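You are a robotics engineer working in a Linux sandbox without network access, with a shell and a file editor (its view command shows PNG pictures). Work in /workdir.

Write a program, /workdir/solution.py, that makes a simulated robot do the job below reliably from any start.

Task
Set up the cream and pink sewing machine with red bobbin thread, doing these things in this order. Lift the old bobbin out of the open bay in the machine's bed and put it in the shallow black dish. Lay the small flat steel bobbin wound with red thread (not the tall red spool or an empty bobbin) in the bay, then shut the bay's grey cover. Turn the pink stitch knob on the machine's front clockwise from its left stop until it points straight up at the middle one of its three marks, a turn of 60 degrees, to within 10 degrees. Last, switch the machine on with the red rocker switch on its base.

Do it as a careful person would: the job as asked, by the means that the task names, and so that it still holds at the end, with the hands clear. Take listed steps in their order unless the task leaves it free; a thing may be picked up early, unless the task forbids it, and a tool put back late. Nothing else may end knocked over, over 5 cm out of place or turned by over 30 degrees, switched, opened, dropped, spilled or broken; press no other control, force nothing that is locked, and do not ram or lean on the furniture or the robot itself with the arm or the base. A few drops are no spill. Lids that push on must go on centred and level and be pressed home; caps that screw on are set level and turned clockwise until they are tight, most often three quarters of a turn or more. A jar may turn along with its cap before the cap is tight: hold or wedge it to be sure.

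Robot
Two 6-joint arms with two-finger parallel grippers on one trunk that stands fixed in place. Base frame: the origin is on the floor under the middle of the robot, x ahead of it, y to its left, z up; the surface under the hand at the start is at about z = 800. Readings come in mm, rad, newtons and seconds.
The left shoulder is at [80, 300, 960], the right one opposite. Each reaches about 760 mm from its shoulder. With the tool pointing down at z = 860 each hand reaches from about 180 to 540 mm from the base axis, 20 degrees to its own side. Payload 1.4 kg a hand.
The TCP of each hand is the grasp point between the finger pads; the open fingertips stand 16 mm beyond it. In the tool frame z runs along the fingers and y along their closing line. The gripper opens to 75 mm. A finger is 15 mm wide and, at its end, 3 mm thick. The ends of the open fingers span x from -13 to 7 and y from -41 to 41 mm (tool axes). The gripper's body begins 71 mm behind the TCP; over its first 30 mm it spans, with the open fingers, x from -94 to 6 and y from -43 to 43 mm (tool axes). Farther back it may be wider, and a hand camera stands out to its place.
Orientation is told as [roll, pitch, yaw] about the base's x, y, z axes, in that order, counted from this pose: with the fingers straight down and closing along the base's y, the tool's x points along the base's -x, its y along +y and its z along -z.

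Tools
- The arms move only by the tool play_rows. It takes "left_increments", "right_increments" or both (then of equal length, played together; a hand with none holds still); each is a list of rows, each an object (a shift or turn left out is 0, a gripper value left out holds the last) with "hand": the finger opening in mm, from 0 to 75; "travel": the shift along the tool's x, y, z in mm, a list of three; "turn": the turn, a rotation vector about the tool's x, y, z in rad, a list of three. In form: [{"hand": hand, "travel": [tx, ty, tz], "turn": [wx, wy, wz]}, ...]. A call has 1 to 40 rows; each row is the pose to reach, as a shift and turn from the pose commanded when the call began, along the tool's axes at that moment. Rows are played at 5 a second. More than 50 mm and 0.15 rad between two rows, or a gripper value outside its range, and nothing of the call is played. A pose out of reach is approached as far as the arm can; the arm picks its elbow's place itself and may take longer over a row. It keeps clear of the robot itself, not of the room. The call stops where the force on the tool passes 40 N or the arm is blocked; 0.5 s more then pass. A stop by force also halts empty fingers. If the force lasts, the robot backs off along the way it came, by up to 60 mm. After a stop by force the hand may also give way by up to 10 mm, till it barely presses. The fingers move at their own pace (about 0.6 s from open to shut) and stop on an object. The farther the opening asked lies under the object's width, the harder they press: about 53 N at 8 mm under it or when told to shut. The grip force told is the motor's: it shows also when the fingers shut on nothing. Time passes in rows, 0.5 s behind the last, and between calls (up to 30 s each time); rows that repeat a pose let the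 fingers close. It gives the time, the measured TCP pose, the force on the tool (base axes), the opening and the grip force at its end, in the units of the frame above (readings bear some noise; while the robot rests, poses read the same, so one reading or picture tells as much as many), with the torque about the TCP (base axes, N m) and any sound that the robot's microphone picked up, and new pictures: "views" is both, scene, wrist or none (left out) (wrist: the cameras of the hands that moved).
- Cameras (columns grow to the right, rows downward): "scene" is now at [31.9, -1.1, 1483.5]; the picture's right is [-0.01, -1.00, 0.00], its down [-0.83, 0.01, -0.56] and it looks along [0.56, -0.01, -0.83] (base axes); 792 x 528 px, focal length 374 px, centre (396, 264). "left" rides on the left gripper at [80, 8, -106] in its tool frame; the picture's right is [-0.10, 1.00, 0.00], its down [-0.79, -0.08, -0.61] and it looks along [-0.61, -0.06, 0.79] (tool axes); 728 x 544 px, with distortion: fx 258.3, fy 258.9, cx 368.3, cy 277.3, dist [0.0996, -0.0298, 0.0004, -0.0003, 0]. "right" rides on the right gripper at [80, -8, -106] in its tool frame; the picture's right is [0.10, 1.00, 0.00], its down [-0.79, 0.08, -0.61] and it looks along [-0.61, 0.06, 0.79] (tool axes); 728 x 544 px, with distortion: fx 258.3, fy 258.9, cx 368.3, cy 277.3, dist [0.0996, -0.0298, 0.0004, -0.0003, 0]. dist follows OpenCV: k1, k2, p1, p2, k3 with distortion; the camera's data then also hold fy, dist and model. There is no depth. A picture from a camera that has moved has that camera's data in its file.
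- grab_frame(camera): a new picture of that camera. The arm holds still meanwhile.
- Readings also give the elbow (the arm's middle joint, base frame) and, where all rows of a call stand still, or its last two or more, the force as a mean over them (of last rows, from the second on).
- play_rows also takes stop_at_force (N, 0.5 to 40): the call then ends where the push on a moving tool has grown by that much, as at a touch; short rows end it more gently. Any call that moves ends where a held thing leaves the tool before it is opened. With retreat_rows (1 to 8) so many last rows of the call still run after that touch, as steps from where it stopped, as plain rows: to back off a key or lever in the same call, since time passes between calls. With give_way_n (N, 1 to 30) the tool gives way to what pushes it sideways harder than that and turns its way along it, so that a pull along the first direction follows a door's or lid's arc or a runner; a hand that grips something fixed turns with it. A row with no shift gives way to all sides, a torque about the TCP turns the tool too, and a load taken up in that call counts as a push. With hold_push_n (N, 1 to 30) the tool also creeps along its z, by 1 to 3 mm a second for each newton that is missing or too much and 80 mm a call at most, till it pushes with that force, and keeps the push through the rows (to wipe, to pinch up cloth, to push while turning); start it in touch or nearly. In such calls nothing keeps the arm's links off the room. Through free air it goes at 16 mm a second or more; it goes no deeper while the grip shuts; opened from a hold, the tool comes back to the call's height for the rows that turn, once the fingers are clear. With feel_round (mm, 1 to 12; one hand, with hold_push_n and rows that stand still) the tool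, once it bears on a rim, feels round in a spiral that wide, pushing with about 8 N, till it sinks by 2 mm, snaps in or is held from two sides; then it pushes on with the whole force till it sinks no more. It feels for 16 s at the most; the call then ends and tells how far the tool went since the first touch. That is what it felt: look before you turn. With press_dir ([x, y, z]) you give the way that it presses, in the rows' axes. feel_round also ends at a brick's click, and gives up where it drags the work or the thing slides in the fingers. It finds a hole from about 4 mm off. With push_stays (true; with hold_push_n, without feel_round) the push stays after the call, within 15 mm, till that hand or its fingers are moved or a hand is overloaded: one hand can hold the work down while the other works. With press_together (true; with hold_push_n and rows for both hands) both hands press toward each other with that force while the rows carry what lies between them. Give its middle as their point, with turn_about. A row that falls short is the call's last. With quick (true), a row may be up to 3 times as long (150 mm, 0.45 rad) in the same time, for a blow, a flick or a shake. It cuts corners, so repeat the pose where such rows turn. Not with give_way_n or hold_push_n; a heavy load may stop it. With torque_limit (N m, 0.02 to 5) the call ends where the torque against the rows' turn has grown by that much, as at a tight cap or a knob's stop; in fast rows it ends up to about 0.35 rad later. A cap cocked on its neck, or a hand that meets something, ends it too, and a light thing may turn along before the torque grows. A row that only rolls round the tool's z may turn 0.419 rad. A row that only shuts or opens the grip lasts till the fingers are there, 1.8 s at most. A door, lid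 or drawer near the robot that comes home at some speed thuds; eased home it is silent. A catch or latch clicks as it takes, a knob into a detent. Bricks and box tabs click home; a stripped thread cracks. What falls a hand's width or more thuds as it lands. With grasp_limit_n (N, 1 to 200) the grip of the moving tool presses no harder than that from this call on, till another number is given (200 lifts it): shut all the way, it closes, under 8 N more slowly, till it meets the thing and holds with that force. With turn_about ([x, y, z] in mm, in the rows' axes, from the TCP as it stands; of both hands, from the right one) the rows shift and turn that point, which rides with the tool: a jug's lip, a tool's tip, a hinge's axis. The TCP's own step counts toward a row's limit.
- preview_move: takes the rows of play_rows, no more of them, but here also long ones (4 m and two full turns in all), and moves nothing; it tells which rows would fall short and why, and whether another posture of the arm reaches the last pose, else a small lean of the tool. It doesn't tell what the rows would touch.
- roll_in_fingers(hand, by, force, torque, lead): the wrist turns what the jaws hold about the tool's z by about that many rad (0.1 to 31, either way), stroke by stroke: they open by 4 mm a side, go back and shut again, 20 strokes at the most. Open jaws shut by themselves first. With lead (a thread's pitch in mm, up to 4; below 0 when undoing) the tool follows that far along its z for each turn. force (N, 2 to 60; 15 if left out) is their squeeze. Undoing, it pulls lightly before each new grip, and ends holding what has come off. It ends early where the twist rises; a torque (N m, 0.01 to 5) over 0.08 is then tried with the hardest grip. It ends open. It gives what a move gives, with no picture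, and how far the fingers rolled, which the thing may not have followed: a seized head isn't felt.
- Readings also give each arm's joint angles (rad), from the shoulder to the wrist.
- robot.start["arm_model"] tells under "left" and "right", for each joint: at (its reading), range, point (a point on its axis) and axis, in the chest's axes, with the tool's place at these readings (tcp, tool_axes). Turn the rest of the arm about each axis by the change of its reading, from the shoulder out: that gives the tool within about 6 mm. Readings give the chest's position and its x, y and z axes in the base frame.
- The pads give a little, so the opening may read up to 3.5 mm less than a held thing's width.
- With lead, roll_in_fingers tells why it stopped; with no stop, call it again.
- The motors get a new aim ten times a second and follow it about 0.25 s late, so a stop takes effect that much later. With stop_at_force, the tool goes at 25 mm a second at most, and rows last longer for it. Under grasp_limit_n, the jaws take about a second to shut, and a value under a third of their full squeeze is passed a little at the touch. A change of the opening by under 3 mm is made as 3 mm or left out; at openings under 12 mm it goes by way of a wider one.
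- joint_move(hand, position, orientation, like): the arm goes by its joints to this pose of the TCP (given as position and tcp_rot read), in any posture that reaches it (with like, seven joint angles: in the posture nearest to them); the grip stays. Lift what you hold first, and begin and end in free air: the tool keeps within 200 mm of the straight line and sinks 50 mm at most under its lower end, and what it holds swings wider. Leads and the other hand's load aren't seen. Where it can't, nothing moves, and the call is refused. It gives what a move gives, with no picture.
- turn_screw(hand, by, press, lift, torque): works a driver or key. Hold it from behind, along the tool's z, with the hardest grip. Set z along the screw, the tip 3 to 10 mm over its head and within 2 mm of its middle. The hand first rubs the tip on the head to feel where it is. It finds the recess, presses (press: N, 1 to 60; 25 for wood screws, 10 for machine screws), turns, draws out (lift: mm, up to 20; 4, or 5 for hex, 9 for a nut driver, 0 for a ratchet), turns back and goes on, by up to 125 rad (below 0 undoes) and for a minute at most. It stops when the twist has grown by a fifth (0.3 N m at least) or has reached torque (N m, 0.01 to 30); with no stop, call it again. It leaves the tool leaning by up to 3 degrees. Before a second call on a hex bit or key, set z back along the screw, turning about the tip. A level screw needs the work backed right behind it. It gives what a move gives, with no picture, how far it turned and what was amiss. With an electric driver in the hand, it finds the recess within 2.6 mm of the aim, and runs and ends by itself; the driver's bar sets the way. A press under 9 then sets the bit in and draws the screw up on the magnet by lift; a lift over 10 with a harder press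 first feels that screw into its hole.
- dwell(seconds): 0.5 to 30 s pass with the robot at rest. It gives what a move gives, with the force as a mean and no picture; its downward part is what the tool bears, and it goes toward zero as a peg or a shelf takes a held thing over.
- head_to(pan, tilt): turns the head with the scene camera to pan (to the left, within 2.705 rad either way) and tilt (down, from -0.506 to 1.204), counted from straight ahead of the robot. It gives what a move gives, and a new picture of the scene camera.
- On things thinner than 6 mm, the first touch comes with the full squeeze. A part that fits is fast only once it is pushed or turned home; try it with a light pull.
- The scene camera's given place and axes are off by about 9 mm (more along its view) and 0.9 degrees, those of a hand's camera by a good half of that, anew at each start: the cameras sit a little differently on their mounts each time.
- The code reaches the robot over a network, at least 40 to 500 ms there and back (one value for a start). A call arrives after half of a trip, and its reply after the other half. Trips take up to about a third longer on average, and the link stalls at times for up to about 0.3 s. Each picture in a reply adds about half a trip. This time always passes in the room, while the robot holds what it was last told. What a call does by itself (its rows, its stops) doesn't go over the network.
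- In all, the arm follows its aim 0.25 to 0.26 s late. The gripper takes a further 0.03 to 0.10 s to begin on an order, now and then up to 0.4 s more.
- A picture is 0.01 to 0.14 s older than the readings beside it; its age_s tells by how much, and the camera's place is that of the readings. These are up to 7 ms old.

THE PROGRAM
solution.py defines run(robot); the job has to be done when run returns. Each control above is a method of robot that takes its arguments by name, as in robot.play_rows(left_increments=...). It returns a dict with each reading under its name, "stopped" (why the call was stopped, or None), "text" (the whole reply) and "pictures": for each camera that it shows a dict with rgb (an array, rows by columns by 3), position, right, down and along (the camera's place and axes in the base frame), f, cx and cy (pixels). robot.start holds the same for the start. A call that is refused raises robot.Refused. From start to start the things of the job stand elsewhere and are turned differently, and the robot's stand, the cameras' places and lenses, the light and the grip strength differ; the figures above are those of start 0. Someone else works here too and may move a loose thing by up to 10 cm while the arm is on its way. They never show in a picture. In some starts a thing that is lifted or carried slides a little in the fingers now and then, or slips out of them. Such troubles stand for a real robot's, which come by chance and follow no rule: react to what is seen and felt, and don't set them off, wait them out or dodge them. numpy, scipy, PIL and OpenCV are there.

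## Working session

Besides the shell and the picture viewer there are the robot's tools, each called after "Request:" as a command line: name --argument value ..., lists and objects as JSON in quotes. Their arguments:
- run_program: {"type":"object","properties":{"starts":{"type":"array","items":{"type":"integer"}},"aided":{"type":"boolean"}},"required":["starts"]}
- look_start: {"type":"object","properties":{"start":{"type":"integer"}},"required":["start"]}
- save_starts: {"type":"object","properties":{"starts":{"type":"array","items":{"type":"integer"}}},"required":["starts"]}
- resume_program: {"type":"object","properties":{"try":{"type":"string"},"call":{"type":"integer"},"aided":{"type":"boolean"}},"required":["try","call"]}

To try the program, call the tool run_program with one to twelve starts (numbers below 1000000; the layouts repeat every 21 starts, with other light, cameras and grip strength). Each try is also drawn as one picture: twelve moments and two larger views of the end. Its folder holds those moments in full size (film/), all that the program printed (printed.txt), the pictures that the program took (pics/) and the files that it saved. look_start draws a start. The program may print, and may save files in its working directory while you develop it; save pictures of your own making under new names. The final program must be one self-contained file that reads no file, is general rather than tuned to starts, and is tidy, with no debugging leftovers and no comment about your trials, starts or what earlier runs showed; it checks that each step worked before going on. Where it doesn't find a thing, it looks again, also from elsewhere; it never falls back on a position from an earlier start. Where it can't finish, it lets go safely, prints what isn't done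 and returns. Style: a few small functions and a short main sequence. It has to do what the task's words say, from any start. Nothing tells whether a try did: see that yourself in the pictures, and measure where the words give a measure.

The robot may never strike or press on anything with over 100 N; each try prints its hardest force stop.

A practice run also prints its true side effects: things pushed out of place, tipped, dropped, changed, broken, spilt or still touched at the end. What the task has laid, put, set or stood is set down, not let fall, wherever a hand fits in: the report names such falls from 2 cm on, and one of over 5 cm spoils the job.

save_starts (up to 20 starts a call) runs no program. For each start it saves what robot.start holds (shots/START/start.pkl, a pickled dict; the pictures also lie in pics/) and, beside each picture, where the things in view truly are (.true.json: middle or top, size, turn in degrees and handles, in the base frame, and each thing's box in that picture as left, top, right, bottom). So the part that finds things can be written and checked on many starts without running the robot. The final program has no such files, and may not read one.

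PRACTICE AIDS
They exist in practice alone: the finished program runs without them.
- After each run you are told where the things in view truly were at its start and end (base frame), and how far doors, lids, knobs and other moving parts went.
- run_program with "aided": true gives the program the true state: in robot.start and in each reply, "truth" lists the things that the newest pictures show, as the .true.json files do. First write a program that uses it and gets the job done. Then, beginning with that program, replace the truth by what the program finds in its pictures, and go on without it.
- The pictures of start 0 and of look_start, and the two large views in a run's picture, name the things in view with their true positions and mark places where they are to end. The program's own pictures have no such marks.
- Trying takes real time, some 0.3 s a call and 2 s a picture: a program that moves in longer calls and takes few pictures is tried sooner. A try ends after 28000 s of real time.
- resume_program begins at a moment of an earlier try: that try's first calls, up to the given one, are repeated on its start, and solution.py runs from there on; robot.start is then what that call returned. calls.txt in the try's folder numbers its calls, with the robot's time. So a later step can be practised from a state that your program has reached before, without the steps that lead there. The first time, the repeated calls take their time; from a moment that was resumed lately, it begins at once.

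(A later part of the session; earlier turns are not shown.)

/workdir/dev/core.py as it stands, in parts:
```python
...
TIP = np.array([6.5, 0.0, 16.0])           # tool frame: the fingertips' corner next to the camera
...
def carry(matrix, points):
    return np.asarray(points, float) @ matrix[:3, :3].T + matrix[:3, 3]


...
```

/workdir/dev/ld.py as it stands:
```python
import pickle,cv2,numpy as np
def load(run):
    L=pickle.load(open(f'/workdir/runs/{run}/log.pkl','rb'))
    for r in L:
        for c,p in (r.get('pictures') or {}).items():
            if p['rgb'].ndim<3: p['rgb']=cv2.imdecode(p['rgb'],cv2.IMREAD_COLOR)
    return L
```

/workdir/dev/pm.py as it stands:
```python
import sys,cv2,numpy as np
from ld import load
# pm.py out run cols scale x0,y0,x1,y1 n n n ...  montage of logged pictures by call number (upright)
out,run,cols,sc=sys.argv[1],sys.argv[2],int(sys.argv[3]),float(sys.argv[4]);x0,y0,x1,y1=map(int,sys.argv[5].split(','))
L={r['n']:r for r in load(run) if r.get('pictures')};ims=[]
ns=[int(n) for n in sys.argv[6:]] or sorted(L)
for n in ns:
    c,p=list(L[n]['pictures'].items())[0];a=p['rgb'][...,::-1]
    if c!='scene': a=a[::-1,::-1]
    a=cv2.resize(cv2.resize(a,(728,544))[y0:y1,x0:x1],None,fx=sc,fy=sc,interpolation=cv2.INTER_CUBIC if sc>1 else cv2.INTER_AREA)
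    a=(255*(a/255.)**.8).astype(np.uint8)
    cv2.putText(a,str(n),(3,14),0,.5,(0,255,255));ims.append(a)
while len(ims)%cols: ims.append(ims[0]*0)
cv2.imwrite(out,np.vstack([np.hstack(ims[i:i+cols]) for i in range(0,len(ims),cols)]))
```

Request:
run_program --starts '[0,17,8]' --aided true

```text
start 0: the program crashed; ended at 325 s after 275 calls; force stops 0; side effects: none; picture: runs/009_start0/film.png
truly, at the start (base frame, mm): fitted bobbin middle [640.0, 40.0, 849.0], turned 90.0 degrees; coin dish top [440.0, -130.0, 804.0], turned 90.0 degrees; red bobbin middle [567.0, 83.0, 806.0], turned 25.0 degrees; bobbin bay top [640.0, 40.0, 843.0], turned -90.0 degrees; bobbin cover middle [669.0, 40.0, 896.0], turned to 100.0 degrees (shut 0.0, open 100.0); stitch dial middle [663.0, -110.0, 990.0], turned to 0.0 degrees (shut 0.0, open 120.0); sewing machine power switch middle [612.0, -140.0, 829.0], turned to -12.0 degrees (shut -12.0, open 12.0); denim pocket middle [461.0, 382.0, 801.0], its own corners [[535.0, 324.0, 801.0], [518.0, 451.0, 801.0], [390.0, 439.0, 801.0], [408.0, 312.0, 801.0]], 100% lying open; worn knee panel middle [452.0, 203.0, 801.0], its own corners [[511.0, 121.0, 801.0], [531.0, 258.0, 801.0], [396.0, 282.0, 801.0], [376.0, 146.0, 801.0]], 100% lying open; coin dish middle [440.0, -130.0, 807.0], turned 90.0 degrees; pin cushion middle [441.0, -501.0, 819.0]; red thread spool middle [605.0, -240.0, 827.0], turned -90.0 degrees; empty bobbin middle [615.0, -360.0, 806.0], turned -90.0 degrees; sewing bench upper left drawer middle [515.0, -405.0, 689.0], slid to 0.0 (shut 0.0, open 328.0); sewing bench upper far left drawer middle [515.0, 185.0, 689.0], slid to 0.0 (shut 0.0, open 328.0); presser foot lever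 middle [672.0, 192.0, 1000.0], turned to 0.2 degrees (shut 0.0, open 50.0)
truly, at the end (base frame, mm): fitted bobbin middle [441.0, -134.0, 810.0], turned 69.0 degrees; coin dish top [440.0, -130.0, 804.0], turned 90.0 degrees; bobbin bay top [640.0, 40.0, 843.0], turned -90.0 degrees; bobbin cover middle [628.0, 40.0, 863.0], turned to -0.0 degrees (shut 0.0, open 100.0); stitch dial middle [663.0, -110.0, 990.0], turned to 59.3 degrees (shut 0.0, open 120.0); sewing machine power switch middle [612.0, -140.0, 831.0], turned to 12.0 degrees (shut -12.0, open 12.0); coin dish middle [440.0, -130.0, 807.0], turned 90.0 degrees; red thread spool middle [605.0, -240.0, 827.0], turned -90.0 degrees; worn knee panel middle [452.0, 203.0, 801.0], its own corners [[511.0, 121.0, 801.0], [531.0, 258.0, 801.0], [396.0, 282.0, 801.0], [376.0, 146.0, 801.0]], 100% lying open; denim pocket middle [461.0, 382.0, 801.0], its own corners [[535.0, 324.0, 801.0], [518.0, 451.0, 801.0], [390.0, 439.0, 801.0], [408.0, 312.0, 801.0]], 100% lying open; empty bobbin middle [615.0, -360.0, 806.0], turned -90.0 degrees; presser foot lever middle [672.0, 192.0, 999.0], turned to 0.9 degrees (shut 0.0, open 50.0); sewing machine handwheel middle [735.0, -183.0, 1030.0], turned to -0.0 degrees (shut 0.0, open 360.0); empty bobbin middle [615.0, -400.0, 806.0], turned -90.0 degrees; sewing machine middle [725.0, 35.0, 952.0], turned -90.0 degrees; sewing machine sew key middle [677.0, 142.0, 990.0], slid to -0.0 (shut 0.0, open 3.0)
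truly, parts that move: bobbin cover turns from 0 (shut) to 100 (open) degrees: 100 at the start, -0 to 100 on the way, -0 at the end; stitch dial turns from 0 (shut) to 120 (open) degrees: 0 at the start, 0 to 59.3 on the way, 59.3 at the end; sewing machine power switch turns from -12 (shut) to 12 (open) degrees: -12 at the start, -12 to 12 on the way, 12 at the end; sewing bench upper left drawer slides from 0 (shut) to 328 (open) mm: 0 at the start, 0 to 0 on the way, 0 at the end; sewing bench upper far left drawer slides from 0 (shut) to 328 (open) mm: 0 at the start, 0 to 0 on the way, 0 at the end; presser foot lever turns from 0 (shut) to 50 (open) degrees: 0.2 at the start, 0.2 to 0.9 on the way, 0.9 at the end; sewing machine sew key slides from 0 (shut) to 3 (open) mm: -0 at the start, -0 to -0 on the way, -0 at the end; sewing machine needle bar slides from 0 (shut) to 12 (open) mm: -0 at the start, -0 to -0 on the way, -0 at the end
Trying again: the machine's display stays dark
Trying again: the machine's display stays dark
Trying again: the machine's display stays dark
Trying again: the machine's display stays dark
Trying again: the machine's display stays dark
Traceback (most recent call last):
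  File "solution.py", line 813, in run
    try: _run(_Proxy(robot))
         ~~~~^^^^^^^^^^^^^^^
  File "solution.py", line 752, in run
    persist(right, switch_on)
    ~~~~~~~^^^^^^^^^^^^^^^^^^
  File "solution.py", line 731, in persist
    return step(arm, *args)
  File "solution.py", line 800, in g
    try: r = f(*a, **k)
             ~^^^^^^^^^
  File "solution.py", line 724, in switch_on
    raise Trouble("the machine's display stays dark")
<run_path>.Trouble: the machine's display stays dark

start 17: the program crashed; ended at 182 s after 95 calls; force stops 0; side effects: none; picture: runs/009_start17/film.png
truly, at the start (base frame, mm): fitted bobbin middle [540.0, 40.0, 849.0], turned 90.0 degrees; coin dish top [340.0, -130.0, 804.0], turned 90.0 degrees; red bobbin middle [269.0, 30.0, 806.0], turned 106.0 degrees; bobbin bay top [540.0, 40.0, 843.0], turned -90.0 degrees; bobbin cover middle [569.0, 40.0, 896.0], turned to 100.0 degrees (shut 0.0, open 100.0); stitch dial middle [563.0, -110.0, 990.0], turned to 0.0 degrees (shut 0.0, open 120.0); sewing machine power switch middle [512.0, -140.0, 829.0], turned to -12.0 degrees (shut -12.0, open 12.0); denim pocket middle [361.0, 382.0, 801.0], its own corners [[435.0, 324.0, 801.0], [418.0, 451.0, 801.0], [290.0, 439.0, 801.0], [308.0, 312.0, 801.0]], 100% lying open; red thread spool middle [505.0, -240.0, 827.0], turned -90.0 degrees; worn knee panel middle [352.0, 203.0, 801.0], its own corners [[411.0, 121.0, 801.0], [431.0, 258.0, 801.0], [296.0, 282.0, 801.0], [276.0, 146.0, 801.0]], 100% lying open; empty bobbin middle [515.0, -360.0, 806.0], turned -90.0 degrees; coin dish middle [340.0, -130.0, 807.0], turned 90.0 degrees; pin cushion middle [341.0, -501.0, 819.0]; sewing bench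 upper left drawer middle [415.0, -405.0, 689.0], slid to 0.0 (shut 0.0, open 328.0); sewing bench upper far left drawer middle [415.0, 185.0, 689.0], slid to 0.0 (shut 0.0, open 328.0); presser foot lever middle [572.0, 192.0, 1000.0], turned to 0.2 degrees (shut 0.0, open 50.0)
truly, at the end (base frame, mm): fitted bobbin middle [540.0, 40.0, 849.0], turned 90.0 degrees; coin dish top [340.0, -130.0, 804.0], turned 90.0 degrees; red bobbin middle [269.0, 30.0, 806.0], turned 106.0 degrees; bobbin bay top [540.0, 40.0, 843.0], turned -90.0 degrees; bobbin cover middle [569.0, 40.0, 896.0], turned to 100.0 degrees (shut 0.0, open 100.0); stitch dial middle [563.0, -110.0, 990.0], turned to 0.0 degrees (shut 0.0, open 120.0); sewing machine power switch middle [512.0, -140.0, 829.0], turned to -12.0 degrees (shut -12.0, open 12.0); pin cushion middle [341.0, -501.0, 819.0]; sewing machine sew key middle [577.0, 142.0, 990.0], slid to -0.0 (shut 0.0, open 3.0); worn knee panel middle [352.0, 203.0, 801.0], its own corners [[411.0, 121.0, 801.0], [431.0, 258.0, 801.0], [296.0, 282.0, 801.0], [276.0, 146.0, 801.0]], 100% lying open; sewing machine middle [625.0, 35.0, 952.0], turned -90.0 degrees; empty bobbin middle [515.0, -400.0, 806.0], turned -90.0 degrees; coin dish middle [340.0, -130.0, 807.0], turned 90.0 degrees; sewing machine needle bar middle [617.0, 140.0, 914.0], slid to -0.0 (shut 0.0, open 12.0); empty bobbin middle [515.0, -360.0, 806.0], turned -90.0 degrees; presser foot lever middle [572.0, 192.0, 1000.0], turned to 0.2 degrees (shut 0.0, open 50.0)
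truly, parts that move: bobbin cover turns from 0 (shut) to 100 (open) degrees: 100 at the start, 100 to 100 on the way, 100 at the end; stitch dial turns from 0 (shut) to 120 (open) degrees: 0 at the start, 0 to 0 on the way, 0 at the end; sewing machine power switch turns from -12 (shut) to 12 (open) degrees: -12 at the start, -12 to -12 on the way, -12 at the end; sewing bench upper left drawer slides from 0 (shut) to 328 (open) mm: 0 at the start, 0 to 0 on the way, 0 at the end; sewing bench upper far left drawer slides from 0 (shut) to 328 (open) mm: 0 at the start, 0 to 0 on the way, 0 at the end; presser foot lever turns from 0 (shut) to 50 (open) degrees: 0.2 at the start, 0.2 to 0.2 on the way, 0.2 at the end; sewing machine sew key slides from 0 (shut) to 3 (open) mm: -0 at the start, -0 to -0 on the way, -0 at the end; sewing machine needle bar slides from 0 (shut) to 12 (open) mm: -0 at the start, -0 to -0 on the way, -0 at the end
Trying again: the bobbin was not found
Trying again: the bobbin was not found
Trying again: the bobbin was not found
Trying again: the bobbin was not found
Trying again: the bobbin was not found
Traceback (most recent call last):
  File "solution.py", line 813, in run
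    try: _run(_Proxy(robot))
         ~~~~^^^^^^^^^^^^^^^
  File "solution.py", line 747, in run
    persist(left, stow_old_bobbin, dish)
    ~~~~~~~^^^^^^^^^^^^^^^^^^^^^^^^^^^^^
  File "solution.py", line 731, in persist
    return step(arm, *args)
  File "solution.py", line 800, in g
    try: r = f(*a, **k)
             ~^^^^^^^^^
  File "solution.py", line 608, in stow_old_bobbin
    foot, view = search_bench(arm, red=False)
                 ~~~~~~~~~~~~^^^^^^^^^^^^^^^^
  File "solution.py", line 542, in search_bench
    raise Trouble("the bobbin was not found")
<run_path>.Trouble: the bobbin was not found

start 8: the program crashed; ended at 51 s after 39 calls; force stops 0; side effects: fitted bobbin is still touched; picture: runs/009_start8/film.png
truly, at the start (base frame, mm): fitted bobbin middle [590.0, 190.0, 849.0], turned 90.0 degrees; coin dish top [390.0, 20.0, 804.0], turned 90.0 degrees; red bobbin middle [361.0, 221.0, 806.0], turned 114.0 degrees; bobbin bay top [590.0, 190.0, 843.0], turned -90.0 degrees; bobbin cover middle [619.0, 190.0, 896.0], turned to 100.0 degrees (shut 0.0, open 100.0); stitch dial middle [613.0, 40.0, 990.0], turned to 0.0 degrees (shut 0.0, open 120.0); sewing machine power switch middle [562.0, 10.0, 829.0], turned to -12.0 degrees (shut -12.0, open 12.0); pin cushion middle [391.0, -351.0, 819.0]; worn knee panel middle [402.0, 353.0, 801.0], its own corners [[461.0, 271.0, 801.0], [481.0, 408.0, 801.0], [346.0, 432.0, 801.0], [326.0, 296.0, 801.0]], 100% lying open; empty bobbin middle [565.0, -250.0, 806.0], turned -90.0 degrees; stock ribbon reel middle [495.0, -450.0, 812.0], turned -90.0 degrees; empty bobbin middle [565.0, -210.0, 806.0], turned -90.0 degrees; sewing bench upper left drawer middle [465.0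, -255.0, 689.0], slid to 0.0 (shut 0.0, open 328.0); sewing bench upper far left drawer middle [465.0, 335.0, 689.0], slid to 0.0 (shut 0.0, open 328.0); denim pocket middle [411.0, 532.0, 801.0], its own corners [[485.0, 474.0, 801.0], [468.0, 601.0, 801.0], [340.0, 589.0, 801.0], [358.0, 462.0, 801.0]], 100% lying open; sewing machine sew key middle [627.0, 292.0, 990.0], slid to -0.0 (shut 0.0, open 3.0)
truly, at the end (base frame, mm): fitted bobbin middle [430.0, 454.0, 887.0], turned 90.0 degrees; coin dish top [390.0, 20.0, 804.0], turned 90.0 degrees; red bobbin middle [361.0, 221.0, 806.0], turned 114.0 degrees; bobbin bay top [590.0, 190.0, 843.0], turned -90.0 degrees; bobbin cover middle [619.0, 190.0, 896.0], turned to 100.0 degrees (shut 0.0, open 100.0); stitch dial middle [613.0, 40.0, 990.0], turned to 0.0 degrees (shut 0.0, open 120.0); sewing machine power switch middle [562.0, 10.0, 829.0], turned to -12.0 degrees (shut -12.0, open 12.0); denim pocket middle [411.0, 532.0, 801.0], its own corners [[485.0, 474.0, 801.0], [468.0, 601.0, 801.0], [340.0, 589.0, 801.0], [358.0, 462.0, 801.0]], 100% lying open; worn knee panel middle [402.0, 353.0, 801.0], its own corners [[461.0, 271.0, 801.0], [481.0, 408.0, 801.0], [346.0, 432.0, 801.0], [326.0, 296.0, 801.0]], 100% lying open; pin cushion middle [391.0, -351.0, 819.0]; stock ribbon reel middle [495.0, -450.0, 812.0], turned -90.0 degrees; sewing bench upper far left drawer middle [465.0, 335.0, 689.0], slid to 0.0 (shut 0.0, open 328.0); presser foot lever middle [622.0, 342.0, 1000.0], turned to 0.3 degrees (shut 0.0, open 50.0); empty reel middle [495.0, -570.0, 812.0], turned -90.0 degrees; skirt hem panel middle [671.0, 531.0, 800.0], its own corners [[794.0, 475.0, 801.0], [788.0, 594.0, 801.0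], [552.0, 583.0, 801.0], [557.0, 464.0, 801.0]], 100% lying open; sewing machine sew key middle [627.0, 292.0, 990.0], slid to -0.0 (shut 0.0, open 3.0)
truly, parts that move: bobbin cover turns from 0 (shut) to 100 (open) degrees: 100 at the start, 100 to 100 on the way, 100 at the end; stitch dial turns from 0 (shut) to 120 (open) degrees: 0 at the start, 0 to 0 on the way, 0 at the end; sewing machine power switch turns from -12 (shut) to 12 (open) degrees: -12 at the start, -12 to -12 on the way, -12 at the end; sewing bench upper left drawer slides from 0 (shut) to 328 (open) mm: 0 at the start, 0 to 0 on the way, 0 at the end; sewing bench upper far left drawer slides from 0 (shut) to 328 (open) mm: 0 at the start, 0 to 0 on the way, 0 at the end; sewing machine sew key slides from 0 (shut) to 3 (open) mm: -0 at the start, -0 to -0 on the way, -0 at the end; presser foot lever turns from 0 (shut) to 50 (open) degrees: 0.2 at the start, 0.2 to 0.3 on the way, 0.3 at the end; presser foot slides from -1 (shut) to 19 (open) mm: 0.1 at the start, 0.1 to 0.1 on the way, 0.1 at the end
Traceback (most recent call last):
  File "solution.py", line 813, in run
    try: _run(_Proxy(robot))
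         ~~~~^^^^^^^^^^^^^^^
  File "solution.py", line 747, in run
    persist(left, stow_old_bobbin, dish)
    ~~~~~~~^^^^^^^^^^^^^^^^^^^^^^^^^^^^^
  File "solution.py", line 731, in persist
    return step(arm, *args)
  File "solution.py", line 800, in g
    try: r = f(*a, **k)
             ~^^^^^^^^^
  File "solution.py", line 612, in stow_old_bobbin
    target = hover(arm, dish, find_dish)
  File "solution.py", line 562, in hover
    raise Trouble("lost sight of the place to go to")
<run_path>.Trouble: lost sight of the place to go to
```

```bash
cd /workdir; echo; cut -c1-150 runs/009_start0/trace.txt | sed -n '/== shut_cover/,$p' | head -110; echo; cut -c1-150 runs/009_start17/trace.txt | head -20; echo;  cut -c1-150 runs/009_start8/trace.txt | grep -v '^[0-9]* l [0-9]'
```

```text
== shut_cover
111 l 112.6 tip [-50. 2.2 946.9] lag [0 -2 -2] F [-4 3 -2] g 50.2
112 l LOOK 0.77 tip [-49.7 2.3 944.9] moved [0.3 0.1 -2. ] fit[441, -134, 810]t0 red[642, 42, 849]t0 cover=100.0 dial=0.0
> cover_angle 100 0.45
113 l 115.4 tip [2.2 -3.3 921.5] lag [-1 3 -13] F [1 0 3] g 34.2
114 l LOOK 0.84 tip [1. -2.1 928.1] moved [-1.1 1.2 6.6] fit[441, -134, 810]t0 red[642, 42, 849]t0 cover=100.0 dial=0.0
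115 l 117.7 tip [10.3 2.6 897.2] lag [2 1 -2] F [-5 3 0] g 34.2
116 l 118.8 tip [14.6 0.4 905.9] lag [1 1 0] F [-6 2 0] g 34.2
117 l LOOK 0.84 tip [15.1 1.3 905.1] moved [0.5 0.9 -0.9] fit[441, -134, 810]t0 red[642, 42, 849]t0 cover=100.0 dial=0.0
118 l 120.8 tip [14.9 0.8 905. ] lag [0 0 3] F [0 1 -1] g 34.2
119 l 122.0 tip [14.1 0.7 904.2] lag [0 -1 7] F [-1 1 0] g 34.2
120 l 123.1 tip [12.8 1. 903.9] lag [1 -2 11] F [-2 1 -2] g 34.2
121 l 124.4 tip [13.4 -0.7 907. ] lag [1 -1 12] F [6 -4 -1] g 34.2
122 l 126.0 tip [13.5 -0.3 906.3] lag [1 -1 13] F [-1 1 0] g 68.2
123 l 127.1 tip [17.3 -0.7 912.3] lag [3 -1 8] F [-3 2 -2] g 68.2
124 l 128.3 tip [27.1 -2.5 922.4] lag [0 2 -6] F [-6 4 0] g 68.2
125 l 129.4 tip [29.8 0.3 908.1] lag [1 1 -6] F [-7 3 -1] g 68.2
126 l 130.6 tip [35.8 -0.3 908.5] lag [1 2 -6] F [-11 6 -1] g 68.2
127 l 133.4 tip [36.2 -0.1 908.6] lag [0 1 -6] F [-5 3 1] g 39.9
128 l 134.5 tip [34.8 -1.7 908.5] lag [-6 3 -6] F [7 -4 1] g 39.9
129 l 135.7 tip [22.9 -1.7 909.4] lag [-8 5 -6] F [8 -3 0] g 39.9
130 l 136.8 tip [14.5 -1.5 909.1] lag [-9 6 -7] F [6 -3 0] g 39.9
131 l 138.0 tip [4.5 -0.7 906.7] lag [-8 7 -8] F [6 -5 1] g 39.9
132 l 139.2 tip [-0.5 -0.7 904.7] lag [-8 7 -9] F [6 -3 1] g 39.9
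133 l 140.3 tip [-6.2 -0.8 901.2] lag [-9 8 -12] F [5 -2 0] g 39.9
134 l 141.5 tip [-11.6 -0.8 896.8] lag [-10 9 -14] F [6 -2 1] g 39.9
135 l 142.6 tip [-21.3 0.9 886. ] lag [-7 9 -12] F [3 -2 0] g 39.9
136 l 143.8 tip [-25.6 0.7 879.9] lag [-4 8 -10] F [2 -1 1] g 39.9
137 l 144.9 tip [-25.9 -0.4 880.1] lag [0 1 0] F [0 0 1] g 39.9
138 l 146.1 tip [-25.7 0. 880.1] lag [0 1 0] F [1 -1 -1] g 67.8
139 l 147.5 tip [-61.1 2.1 882.5] lag [0 -1 8] F [5 -3 0] g 67.8
140 l 149.2 tip [-51.2 -1.1 948.4] lag [1 1 -4] F [-5 3 -1] g 49.8
141 l LOOK 0.79 tip [-52.5 -3.5 942.8] moved [-1.3 -2.4 -5.7] fit[441, -134, 810]t0 red[642, 42, 849]t0 cover=26.8 dial=0.0
> cover_angle 25 0.35
142 l 151.5 tip [-8.2 -0.3 923.3] lag [11 0 8] F [-2 1 0] g 0.0 SHORT
143 l 152.6 tip [1.5 -1.8 918. ] lag [-4 2 -6] F [-6 2 -2] g 0.0
144 l 153.8 tip [-3.5 1.4 901.3] lag [-4 1 -6] F [-2 1 -1] g 0.0
145 l 155.0 tip [-15.5 3.5 883.4] lag [-4 -3 6] F [-6 5 -4] g 0.0
146 l 156.1 tip [-13. -1.1 896.7] lag [-6 -2 -1] F [5 -2 0] g 0.0
147 l 157.3 tip [-14.1 -0.2 890.1] lag [-7 -2 -7] F [5 -3 2] g 0.0
148 l 158.4 tip [-15.1 0.3 883.7] lag [-7 -2 -12] F [0 0 1] g 0.0
149 l 159.6 tip [-14.4 -0.4 879.3] lag [-8 -1 -19] F [-1 0 2] g 0.0
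150 l 160.8 tip [-14.9 -0.2 865.8] lag [-8 -1 -18] F [0 0 1] g 0.0
151 l 161.9 tip [-13.8 -0.9 862.3] lag [-9 0 -19] F [-2 2 1] g 0.0 heard: thud
152 l 163.1 tip [-12.3 -2. 862. ] lag [-12 2 -26] F [-2 1 3] g 0.0
153 l 164.8 tip [-11.6 -0.2 903.4] lag [-3 0 3] F [-2 2 -3] g 0.0
154 l 166.4 tip [-42.4 -0. 947.4] lag [-7 0 -2] F [6 -4 1] g 49.6
155 l LOOK 0.79 tip [-40.8 2.2 947.8] moved [1.6 2.3 0.4] fit[441, -134, 810]t0 red[642, 42, 849]t0 cover=-0.0 dial=0.0
> cover_angle 0 0.46
156 l 168.8 tip [-73.9 4.5 945.4] lag [-4 -3 1] F [5 -3 1] g 49.6
157 l 172.7 tip [-193.1 250.8 950.6] lag [-7 -1 -1] F [1 -1 1] g 49.6
== turn_knob
158 r 177.1 tip [-132.6 -202.8 978.2] lag [2 3 2] F [-3 -2 -1] g 30.4
159 r LOOK 0.94 tip [-147.7 -205.5 980.8] moved [-15.1 -2.7 2.6] fit[441, -134, 810]t0 red[642, 42, 849]t0 cover=-0.0 dial=0.0
160 r 180.3 tip [-36.2 -153.2 983.3] lag [1 3 0] F [-4 -2 2] g 56.5
161 r LOOK 0.89 tip [-39.3 -152.9 989.7] moved [-3.1 0.4 6.4] fit[441, -134, 810]t0 red[642, 42, 849]t0 cover=-0.0 dial=0.0
> knob_angle -58
162 r 184.5 tip [-12.4 -158.3 986.6] lag [0 2 0] F [-4 -3 2] g 30.4
163 r LOOK 0.82 tip [-13.6 -160.8 985.4] moved [-1.2 -2.5 -1.2] fit[441, -134, 810]t0 red[642, 42, 849]t0 cover=-0.0 dial=0.0
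164 r 186.5 tip [-4. -153.9 986.3] lag [2 1 0] F [-4 -2 1] g 30.4
165 r 187.6 tip [-1.4 -154.4 986.7] lag [2 -1 0] F [-4 -1 1] g 30.4
166 r 188.8 tip [-0.9 -155.1 988.1] lag [1 -2 -2] F [-2 -1 2] g 30.4
167 r 190.0 tip [-0.8 -155.9 987.5] lag [0 -2 -3] F [-2 -1 0] g 30.4
168 r LOOK 0.78 tip [-1.4 -152.4 987.8] moved [-0.6 3.5 0.4] fit[441, -134, 810]t0 red[642, 42, 849]t0 cover=-0.0 dial=0.0
169 r 192.0 tip [-1.5 -155.5 985.3] lag [-1 -2 -2] F [0 0 1] g 30.4
170 r 193.2 tip [0.5 -157.4 987.5] lag [2 0 -3] F [-5 -2 1] g 30.4
171 r 194.3 tip [7.5 -155.9 987.5] lag [2 0 -5] F [-5 -2 2] g 30.4
172 r 195.5 tip [12.4 -156.1 984.5] lag [2 0 -3] F [-4 -1 0] g 30.4
173 r 196.7 tip [16.7 -155.2 987.5] lag [2 0 -4] F [-5 -2 1] g 30.4
174 r 199.2 tip [17.4 -155. 986.9] lag [2 -1 -3] F [-4 -1 0] g 6.9
175 r 202.6 tip [16.7 -152.6 984.5] lag [2 1 -4] F [-5 -1 1] g 7.1 heard: click
176 r 203.9 tip [17.3 -149.6 984.3] lag [2 -2 -4] F [-3 1 0] g 55.9
177 r 205.1 tip [12.9 -150.2 978.4] lag [0 -2 1] F [2 1 1] g 55.9
178 r 206.3 tip [7.8 -151.7 975.4] lag [-2 -1 9] F [5 2 -2] g 55.9
179 r 207.4 tip [-0.3 -152.7 984.5] lag [-2 2 7] F [4 1 -2] g 55.9
180 r 208.8 tip [-32.2 -150.4 977. ] lag [-3 0 6] F [4 1 -2] g 55.9
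181 r LOOK 0.87 tip [-30.9 -151.6 976.1] moved [1.3 -1.1 -0.9] fit[441, -134, 810]t0 red[642, 42, 849]t0 cover=-0.0 dial=58.9
> knob_angle 0
== switch_on
182 r 212.6 tip [-104.2 -179.9 891. ] lag [1 -1 -3] F [0 1 0] g 0.0
183 r LOOK 0.97 tip [-105.9 -177.1 880.3] moved [-1.8 2.8 -10.7] fit[441, -134, 810]t0 red[642, 42, 849]t0 cover=-0.0 dial=58.9
184 r 215.2 tip [-69.5 -179.6 829.6] lag [2 -1 -2] F [-5 -1 0] g 0.0
185 r LOOK 0.92 tip [-69.1 -179.3 828.2] moved [0.4 0.3 -1.5] fit[441, -134, 810]t0 red[642, 42, 849]t0 cover=-0.0 dial=58.9
186 r 217.2 tip [-54.7 -180.6 829.5] lag [0 -1 -4] F [-6 -1 0] g 0.0
187 r LOOK 0.88 tip [-54.7 -180.4 829.8] moved [-0. 0.3 0.4] fit[441, -134, 810]t0 red[642, 42, 849]t0 cover=-0.0 dial=58.9
188 r 219.2 tip [-56.6 -179.9 827.4] lag [-1 -1 -3] F [-6 -2 0] g 0.0
189 r 220.3 tip [-52.4 -179.6 828.6] lag [0 -2 -4] F [-3 -2 0] g 0.0
190 r 221.5 tip [-47. -180. 828.3] lag [-1 -2 -5] F [-1 1 1] g 0.0
191 r 222.6 tip [-46.3 -181.6 826.9] lag [0 -1 -4] F [-5 -2 1] g 0.0
192 r 223.8 tip [-45.5 -181.2 824.4] lag [4 0 -1] F [-6 -2 0] g 0.0
193 r 224.9 tip [-44.7 -180.1 822.3] lag [9 -1 5] F [-7 -2 -1] g 0.0
194 r 226.1 tip [-44.4 -180.5 822.7] lag [15 -1 10] F [-10 -2 0] g 0.0
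195 r 227.7 tip [-72.6 -182.5 830.4] lag [0 2 5] F [2 0 -1] g 0.0
196 r 229.6 tip [-130.8 -208.2 885.5] lag [-2 -2 2] F [3 2 0] g 0.0
197 r LOOK 0.96 tip [-131.3 -209.4 886.3] moved [-0.5 -1.2 0.8] fit[441, -134, 810]t0 red[642, 42, 849]t0 cover=-0.0 dial=59.0
> display_lit False
!! TROUBLE switch_on the machine's display stays dark
== switch_on
198 r 232.0 tip [-103.6 -181.9 890.8] lag [1 2 -3] F [-4 -2 -1] g 0.0
199 r LOOK 0.97 tip [-102.2 -183.7 891.2] moved [1.4 -1.8 0.3] fit[441, -134, 810]t0 red[642, 42, 849]t0 cover=-0.0 dial=59.0
200 r 234.6 tip [-69.5 -180.5 831.3] lag [2 0 -3] F [-4 0 2] g 0.0
201 r LOOK 0.89 tip [-70.1 -177.9 829.8] moved [-0.6 2.6 -1.5] fit[441, -134, 810]t0 red[642, 42, 849]t0 cover=-0.0 dial=59.0
202 r 236.6 tip [-55. -180.3 828.9] lag [0 0 -5] F [-3 0 1] g 0.0
203 r LOOK 0.91 tip [-55.5 -179.9 829.2] moved [-0.6 0.3 0.3] fit[441, -134, 810]t0 red[642, 42, 849]t0 cover=-0.0 dial=59.0
204 r 238.6 tip [-53.2 -179.7 826.7] lag [1 -1 -4] F [-5 -1 0] g 0.0
205 r 239.7 tip [-46.7 -179.3 828.1] lag [0 -2 -4] F [-6 -1 0] g 0.0
206 r 240.9 tip [-46.5 -179.8 828. ] lag [2 -2 -4] F [-3 0 1] g 0.0
207 r 242.1 tip [-45.8 -181.3 823.7] lag [5 -1 0] F [-6 -1 0] g 0.0
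208 r 243.2 tip [-45.3 -181.9 822.8] lag [10 0 5] F [-9 -3 0] g 0.0
209 r 244.4 tip [-44.5 -181.6 821.2] lag [16 1 12] F [-8 -2 0] g 0.0

1 r 2.9 tip [338.6 -430.3 927.7] lag [1 0 2] F [2 -2 1] g 74.9
3 l 6.9 tip [338.3 329.4 929.3] lag [2 1 1] F [4 -1 2] g 74.9
> fit_machine [546.8 27.6 0. 0. 0. -0. ] 0.89
> find_dish [-200. -172.5 804. ]
== stow_old_bobbin
> pose_over [0. 0. 843.] att [-38. 0.]
7 l 13.9 tip [-98.9 -0.3 945.8] lag [-1 0 -3] F [-2 3 -2] g 34.3
8 l LOOK 0.75 tip [-95.1 -8.9 943.2] moved [3.8 -8.6 -2.6] fit[540, 40, 849]t0 red[269, 30, 806]t0 cover=100.0 dial=0.0
9 l 17.3 tip [-29.7 -1.6 944.6] lag [0 2 -1] F [-5 3 -1] g 34.3
10 l LOOK 0.72 tip [-30.6 -4. 944.4] moved [-0.8 -2.3 -0.2] fit[540, 40, 849]t0 red[269, 30, 806]t0 cover=100.0 dial=0.0
> find_in_bay None 0.34
11 l 21.2 tip [-189.8 -0.6 906.7] lag [0 1 3] F [3 -3 0] g 45.5
12 l LOOK 0.93 tip [-189.1 3. 907. ] moved [0.7 3.6 0.3] fit[540, 40, 849]t0 red[269, 30, 806]t0 cover=100.0 dial=0.0
> find_on_bench None 0.17
13 l 24.4 tip [-231.4 39.2 945.6] lag [1 1 4] F [1 -1 -1] g 45.5
14 l LOOK 0.90 tip [-232.3 37.7 947.3] moved [-0.9 -1.4 1.7] fit[540, 40, 849]t0 red[269, 30, 806]t0 cover=100.0 dial=0.0
> find_on_bench None 0.30
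15 l 28.9 tip [-232. -138.9 932.4] lag [2 -1 -2] F [-2 6 -2] g 45.5
16 l LOOK 0.96 tip [-231.2 -137.4 929.9] moved [0.8 1.5 -2.5] fit[540, 40, 849]t0 red[269, 30, 806]t0 cover=100.0 dial=0.0
> find_on_bench None 0.20

1 r 3.0 tip [342. -429.3 929.3] lag [-2 -1 1] F [4 -1 1] g 75.0
> fit_machine [592.3 197.1 0. 0. 0. 0. ] 0.89
> find_dish [-147.4 265.6 804. ]
== stow_old_bobbin
> pose_over [0. 0. 843.] att [-38. 0.]
8 l LOOK 0.84 tip [-103.5 4.3 953.6] moved [-2.4 3.2 10.9] fit[590, 190, 849]t0 red[361, 221, 806]t0 cover=100.0 dial=0.0
10 l LOOK 0.71 tip [-33. -2.5 943.4] moved [-0.6 -1.9 -1.7] fit[590, 190, 849]t0 red[361, 221, 806]t0 cover=100.0 dial=0.0
> find_in_bay [-1. 0. 843.] 0.60
> pose_over [0. 0. 844.5] att [-38. 0.]
14 l LOOK 0.80 tip [-45.8 0.8 890.3] moved [0.1 0.3 -0.6] fit[590, 190, 849]t0 red[361, 221, 806]t0 cover=100.0 dial=0.0
16 l LOOK 0.73 tip [-2.3 -2.7 885.3] moved [-0.1 -0.3 0. ] fit[590, 190, 849]t0 red[361, 221, 806]t0 cover=100.0 dial=0.0
18 l LOOK 0.71 tip [-0.2 1.2 873.3] moved [0.1 0.4 -0.1] fit[590, 190, 849]t0 red[361, 221, 806]t0 cover=100.0 dial=0.0
> pose_over [-147.4 265.6 804. ] att [-38. 0.]
37 l LOOK 0.90 tip [-152. 274.3 868.5] moved [-1.9 10.3 -1.5] fit[439, 463, 874]t2 red[361, 221, 806]t0 cover=100.0 dial=0.0
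> find_dish None
39 l LOOK 0.87 tip [-160.6 266.5 881.6] moved [-0.2 1.1 1.1] fit[430, 454, 887]t2 red[361, 221, 806]t0 cover=100.0 dial=0.0
> find_dish None
!! TROUBLE stow_old_bobbin lost sight of the place to go to
```

```bash
cd /workdir/dev; python pm.py /tmp/a.png 009_start0 2 0.9 0,0,728,544 183 197; python pm.py /tmp/b.png 009_start17 1 3 250,290,470,450 10;  python pm.py /tmp/c.png 009_start8 1 3 250,290,470,450 10; python -c "
import cv2,numpy as np
a,b,c=[cv2.imread('/tmp/%s.png'%n) for n in 'abc']
bc=np.hstack([b,c]); a=cv2.resize(a,(bc.shape[1],a.shape[0]))
cv2.imwrite('/tmp/m.png',np.vstack([a,bc]))"; python - <<'E'
from ld import load
for r in load('009_start0'):
    if 185<r['n']<200:
        print(r['n'],[ (t['now']) for t in r.get('truth') or [] if 'power' in t['name']],[l for l in r['text'].split('\n') if 'heard' in l])
E
```

```text
186 [-12.0] []
187 [-12.0] []
188 [-12.0] []
189 [-12.0] []
190 [-12.0] []
191 [-12.0] []
192 [-11.5] []
193 [-9.1] []
194 [-8.1] []
195 [-12.0] []
196 [-12.0] []
197 [-12.0] []
198 [-12.0] []
199 [-12.0] []
```

View /tmp/m.png

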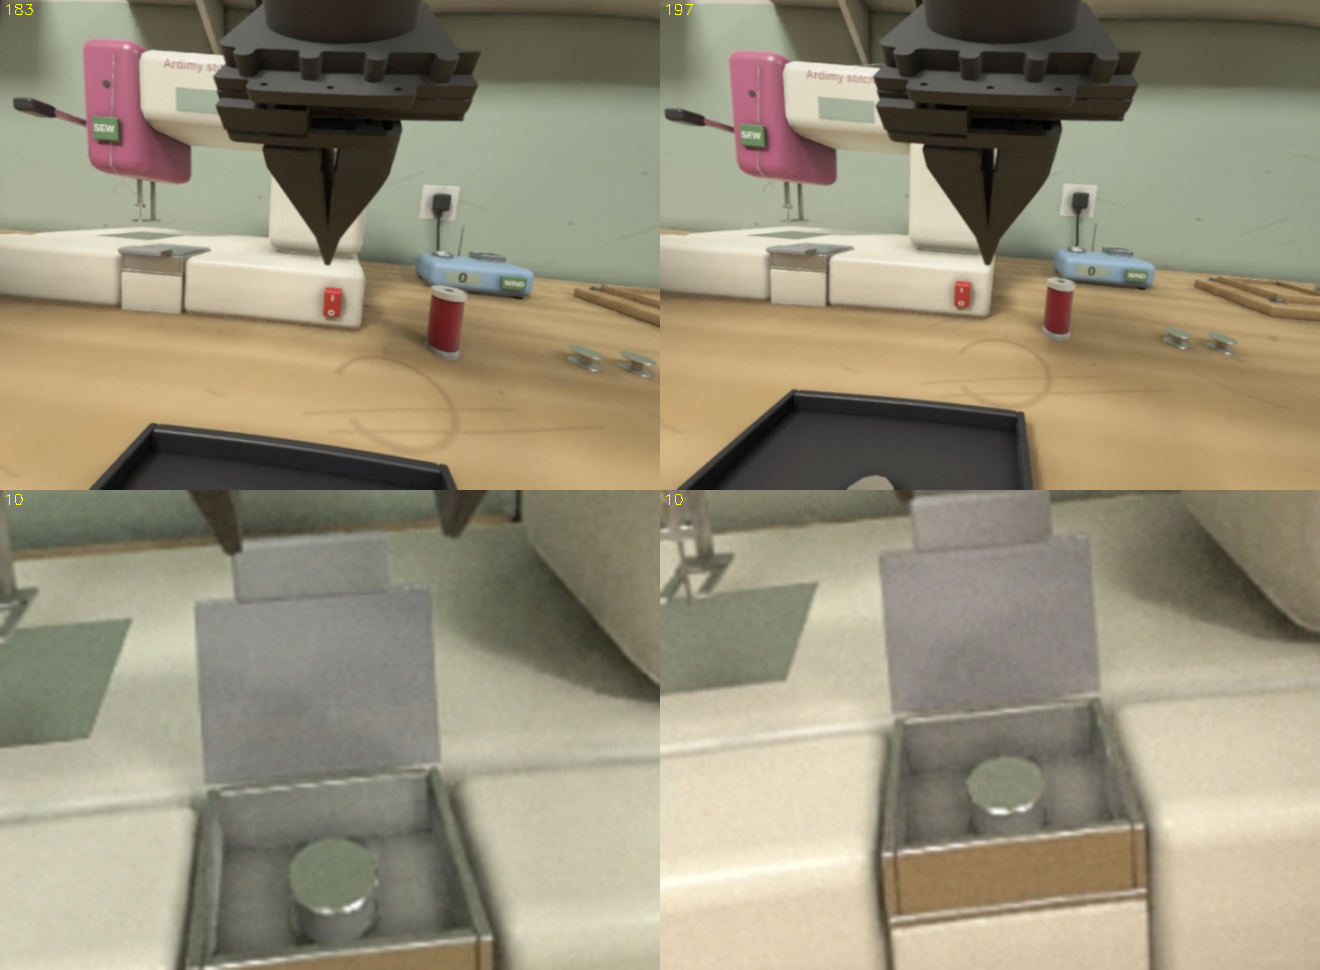

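```bash
cd /workdir/dev; python - <<'E'
from ld import load
import numpy as np
from core import *
for r in load('009_start0'):
    if 203<r['n'] and 'pose' in r and r['n']<250:
        print(r['n'],np.round(carry(r['pose'],TIP),1),r['right_wrist_force'],[ (t['now']) for t in r.get('truth') or [] if 'power' in t['name']],[l for l in r['text'].split('\n') if 'heard' in l], 'LOOK' if 'mount' in r else '')
E
python pm.py /tmp/m.png 009_start0 2 2 40,20,370,260 197 275
```

```text
204 [ -53.2 -179.7  826.7] [-4.6, -1.3, 0.2] [-12.0] [] 
205 [ -46.7 -179.3  828.1] [-6.5, -1.3, -0.1] [-11.8] [] 
206 [ -46.5 -179.8  828. ] [-2.8, 0.2, 1.3] [-11.1] [] 
207 [ -45.8 -181.3  823.7] [-6.2, -0.8, 0.2] [-12.0] [] 
208 [ -45.3 -181.9  822.8] [-9.1, -2.6, -0.2] [-10.2] [] 
209 [ -44.5 -181.6  821.2] [-8.3, -1.8, -0.2] [-7.7] [] 
210 [ -72.  -182.8  830.3] [4.5, 0.9, -1.0] [-12.0] [] 
211 [-130.4 -208.1  886.7] [3.4, 2.0, -0.2] [-12.0] [] 
212 [-130.5 -209.4  887.5] [3.5, 2.5, -0.6] [-12.0] [] LOOK
213 [-103.  -181.3  890.3] [-3.4, -2.6, 0.2] [-12.0] [] 
214 [-101.7 -183.1  890.3] [-4.2, -2.5, -0.5] [-12.0] [] LOOK
215 [ -70.4 -180.9  831. ] [-4.8, -1.9, 0.4] [-12.0] [] 
216 [ -71.1 -177.9  829.5] [-5.0, -1.4, 0.8] [-12.0] [] LOOK
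217 [ -52.8 -179.6  830.8] [-5.7, -1.0, 1.5] [-12.0] [] 
218 [ -54.6 -179.8  827.9] [-3.6, -1.4, 0.0] [-12.0] [] 
219 [ -54.5 -179.8  828.8] [-3.6, -1.2, 0.7] [-12.0] [] LOOK
220 [ -54.8 -180.3  825.8] [-4.0, -1.5, 1.1] [-12.0] [] 
221 [ -47.7 -180.5  828.3] [-4.7, -1.5, 0.5] [-12.0] [] 
222 [ -45.9 -179.9  825.9] [-5.5, -1.7, 0.8] [-12.0] [] 
223 [ -45.2 -180.2  824.6] [-5.9, -1.0, 0.6] [-11.4] [] 
224 [ -45.3 -180.5  824.4] [-5.8, 0.4, 0.3] [-11.1] [] 
225 [ -43.9 -181.3  820.8] [-9.2, -1.7, -0.7] [-7.7] [] 
226 [ -70.7 -181.6  829.1] [4.7, 1.0, -1.2] [-12.0] [] 
227 [-128.6 -209.   886.5] [3.4, 1.5, -0.2] [-12.0] [] 
228 [-129.4 -210.3  887.5] [3.4, 1.9, -0.9] [-12.0] [] LOOK
229 [-103.1 -181.8  889.5] [-4.2, -1.8, -0.5] [-12.0] [] 
230 [-101.4 -183.2  889.4] [-4.2, -1.8, 0.1] [-12.0] [] LOOK
231 [ -72.  -180.3  829.2] [-3.8, -0.3, 0.9] [-12.0] [] 
232 [ -72.9 -177.8  827.8] [-4.9, -0.4, 0.6] [-12.0] [] LOOK
233 [ -53.7 -179.4  830.1] [-4.9, -1.4, -0.8] [-12.0] [] 
234 [ -56.1 -180.3  826.8] [-3.6, -0.8, 1.0] [-12.0] [] 
235 [ -55.7 -180.2  827. ] [-3.4, -1.6, 0.5] [-12.0] [] LOOK
236 [ -51.6 -179.2  829.2] [-5.4, -0.3, 0.7] [-12.0] [] 
237 [ -48.6 -181.1  826.9] [-5.4, -2.1, 1.1] [-12.0] [] 
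238 [ -45.8 -181.1  826.8] [-4.5, -0.8, 1.0] [-11.8] [] 
239 [ -45.2 -180.5  824.9] [-0.2, -0.2, 0.6] [-11.2] [] 
240 [ -44.9 -180.9  824.9] [-3.7, -0.7, 0.2] [-10.2] [] 
241 [ -43.3 -180.   822.9] [-8.1, -2.5, 0.1] [12.0] ['heard: click'] 
242 [ -73.6 -183.1  829.7] [7.5, 2.1, -1.3] [12.0] [] 
243 [-129.1 -207.5  886.7] [4.4, 2.3, 0.0] [12.0] [] 
244 [-129.9 -208.4  887.2] [3.4, 2.7, -0.7] [12.0] [] LOOK
245 [-101.5 -182.5  888.8] [-4.7, -1.8, 0.2] [12.0] [] 
246 [-100.2 -184.1  889.2] [-4.7, -3.2, -0.3] [12.0] [] LOOK
247 [ -71.2 -179.6  829. ] [-3.9, -0.1, 0.9] [12.0] [] 
248 [ -72.2 -177.   828.1] [-4.2, -0.6, 0.9] [12.0] [] LOOK
249 [ -54.5 -180.1  830.1] [-3.8, -0.9, 0.3] [12.0] [] 
```

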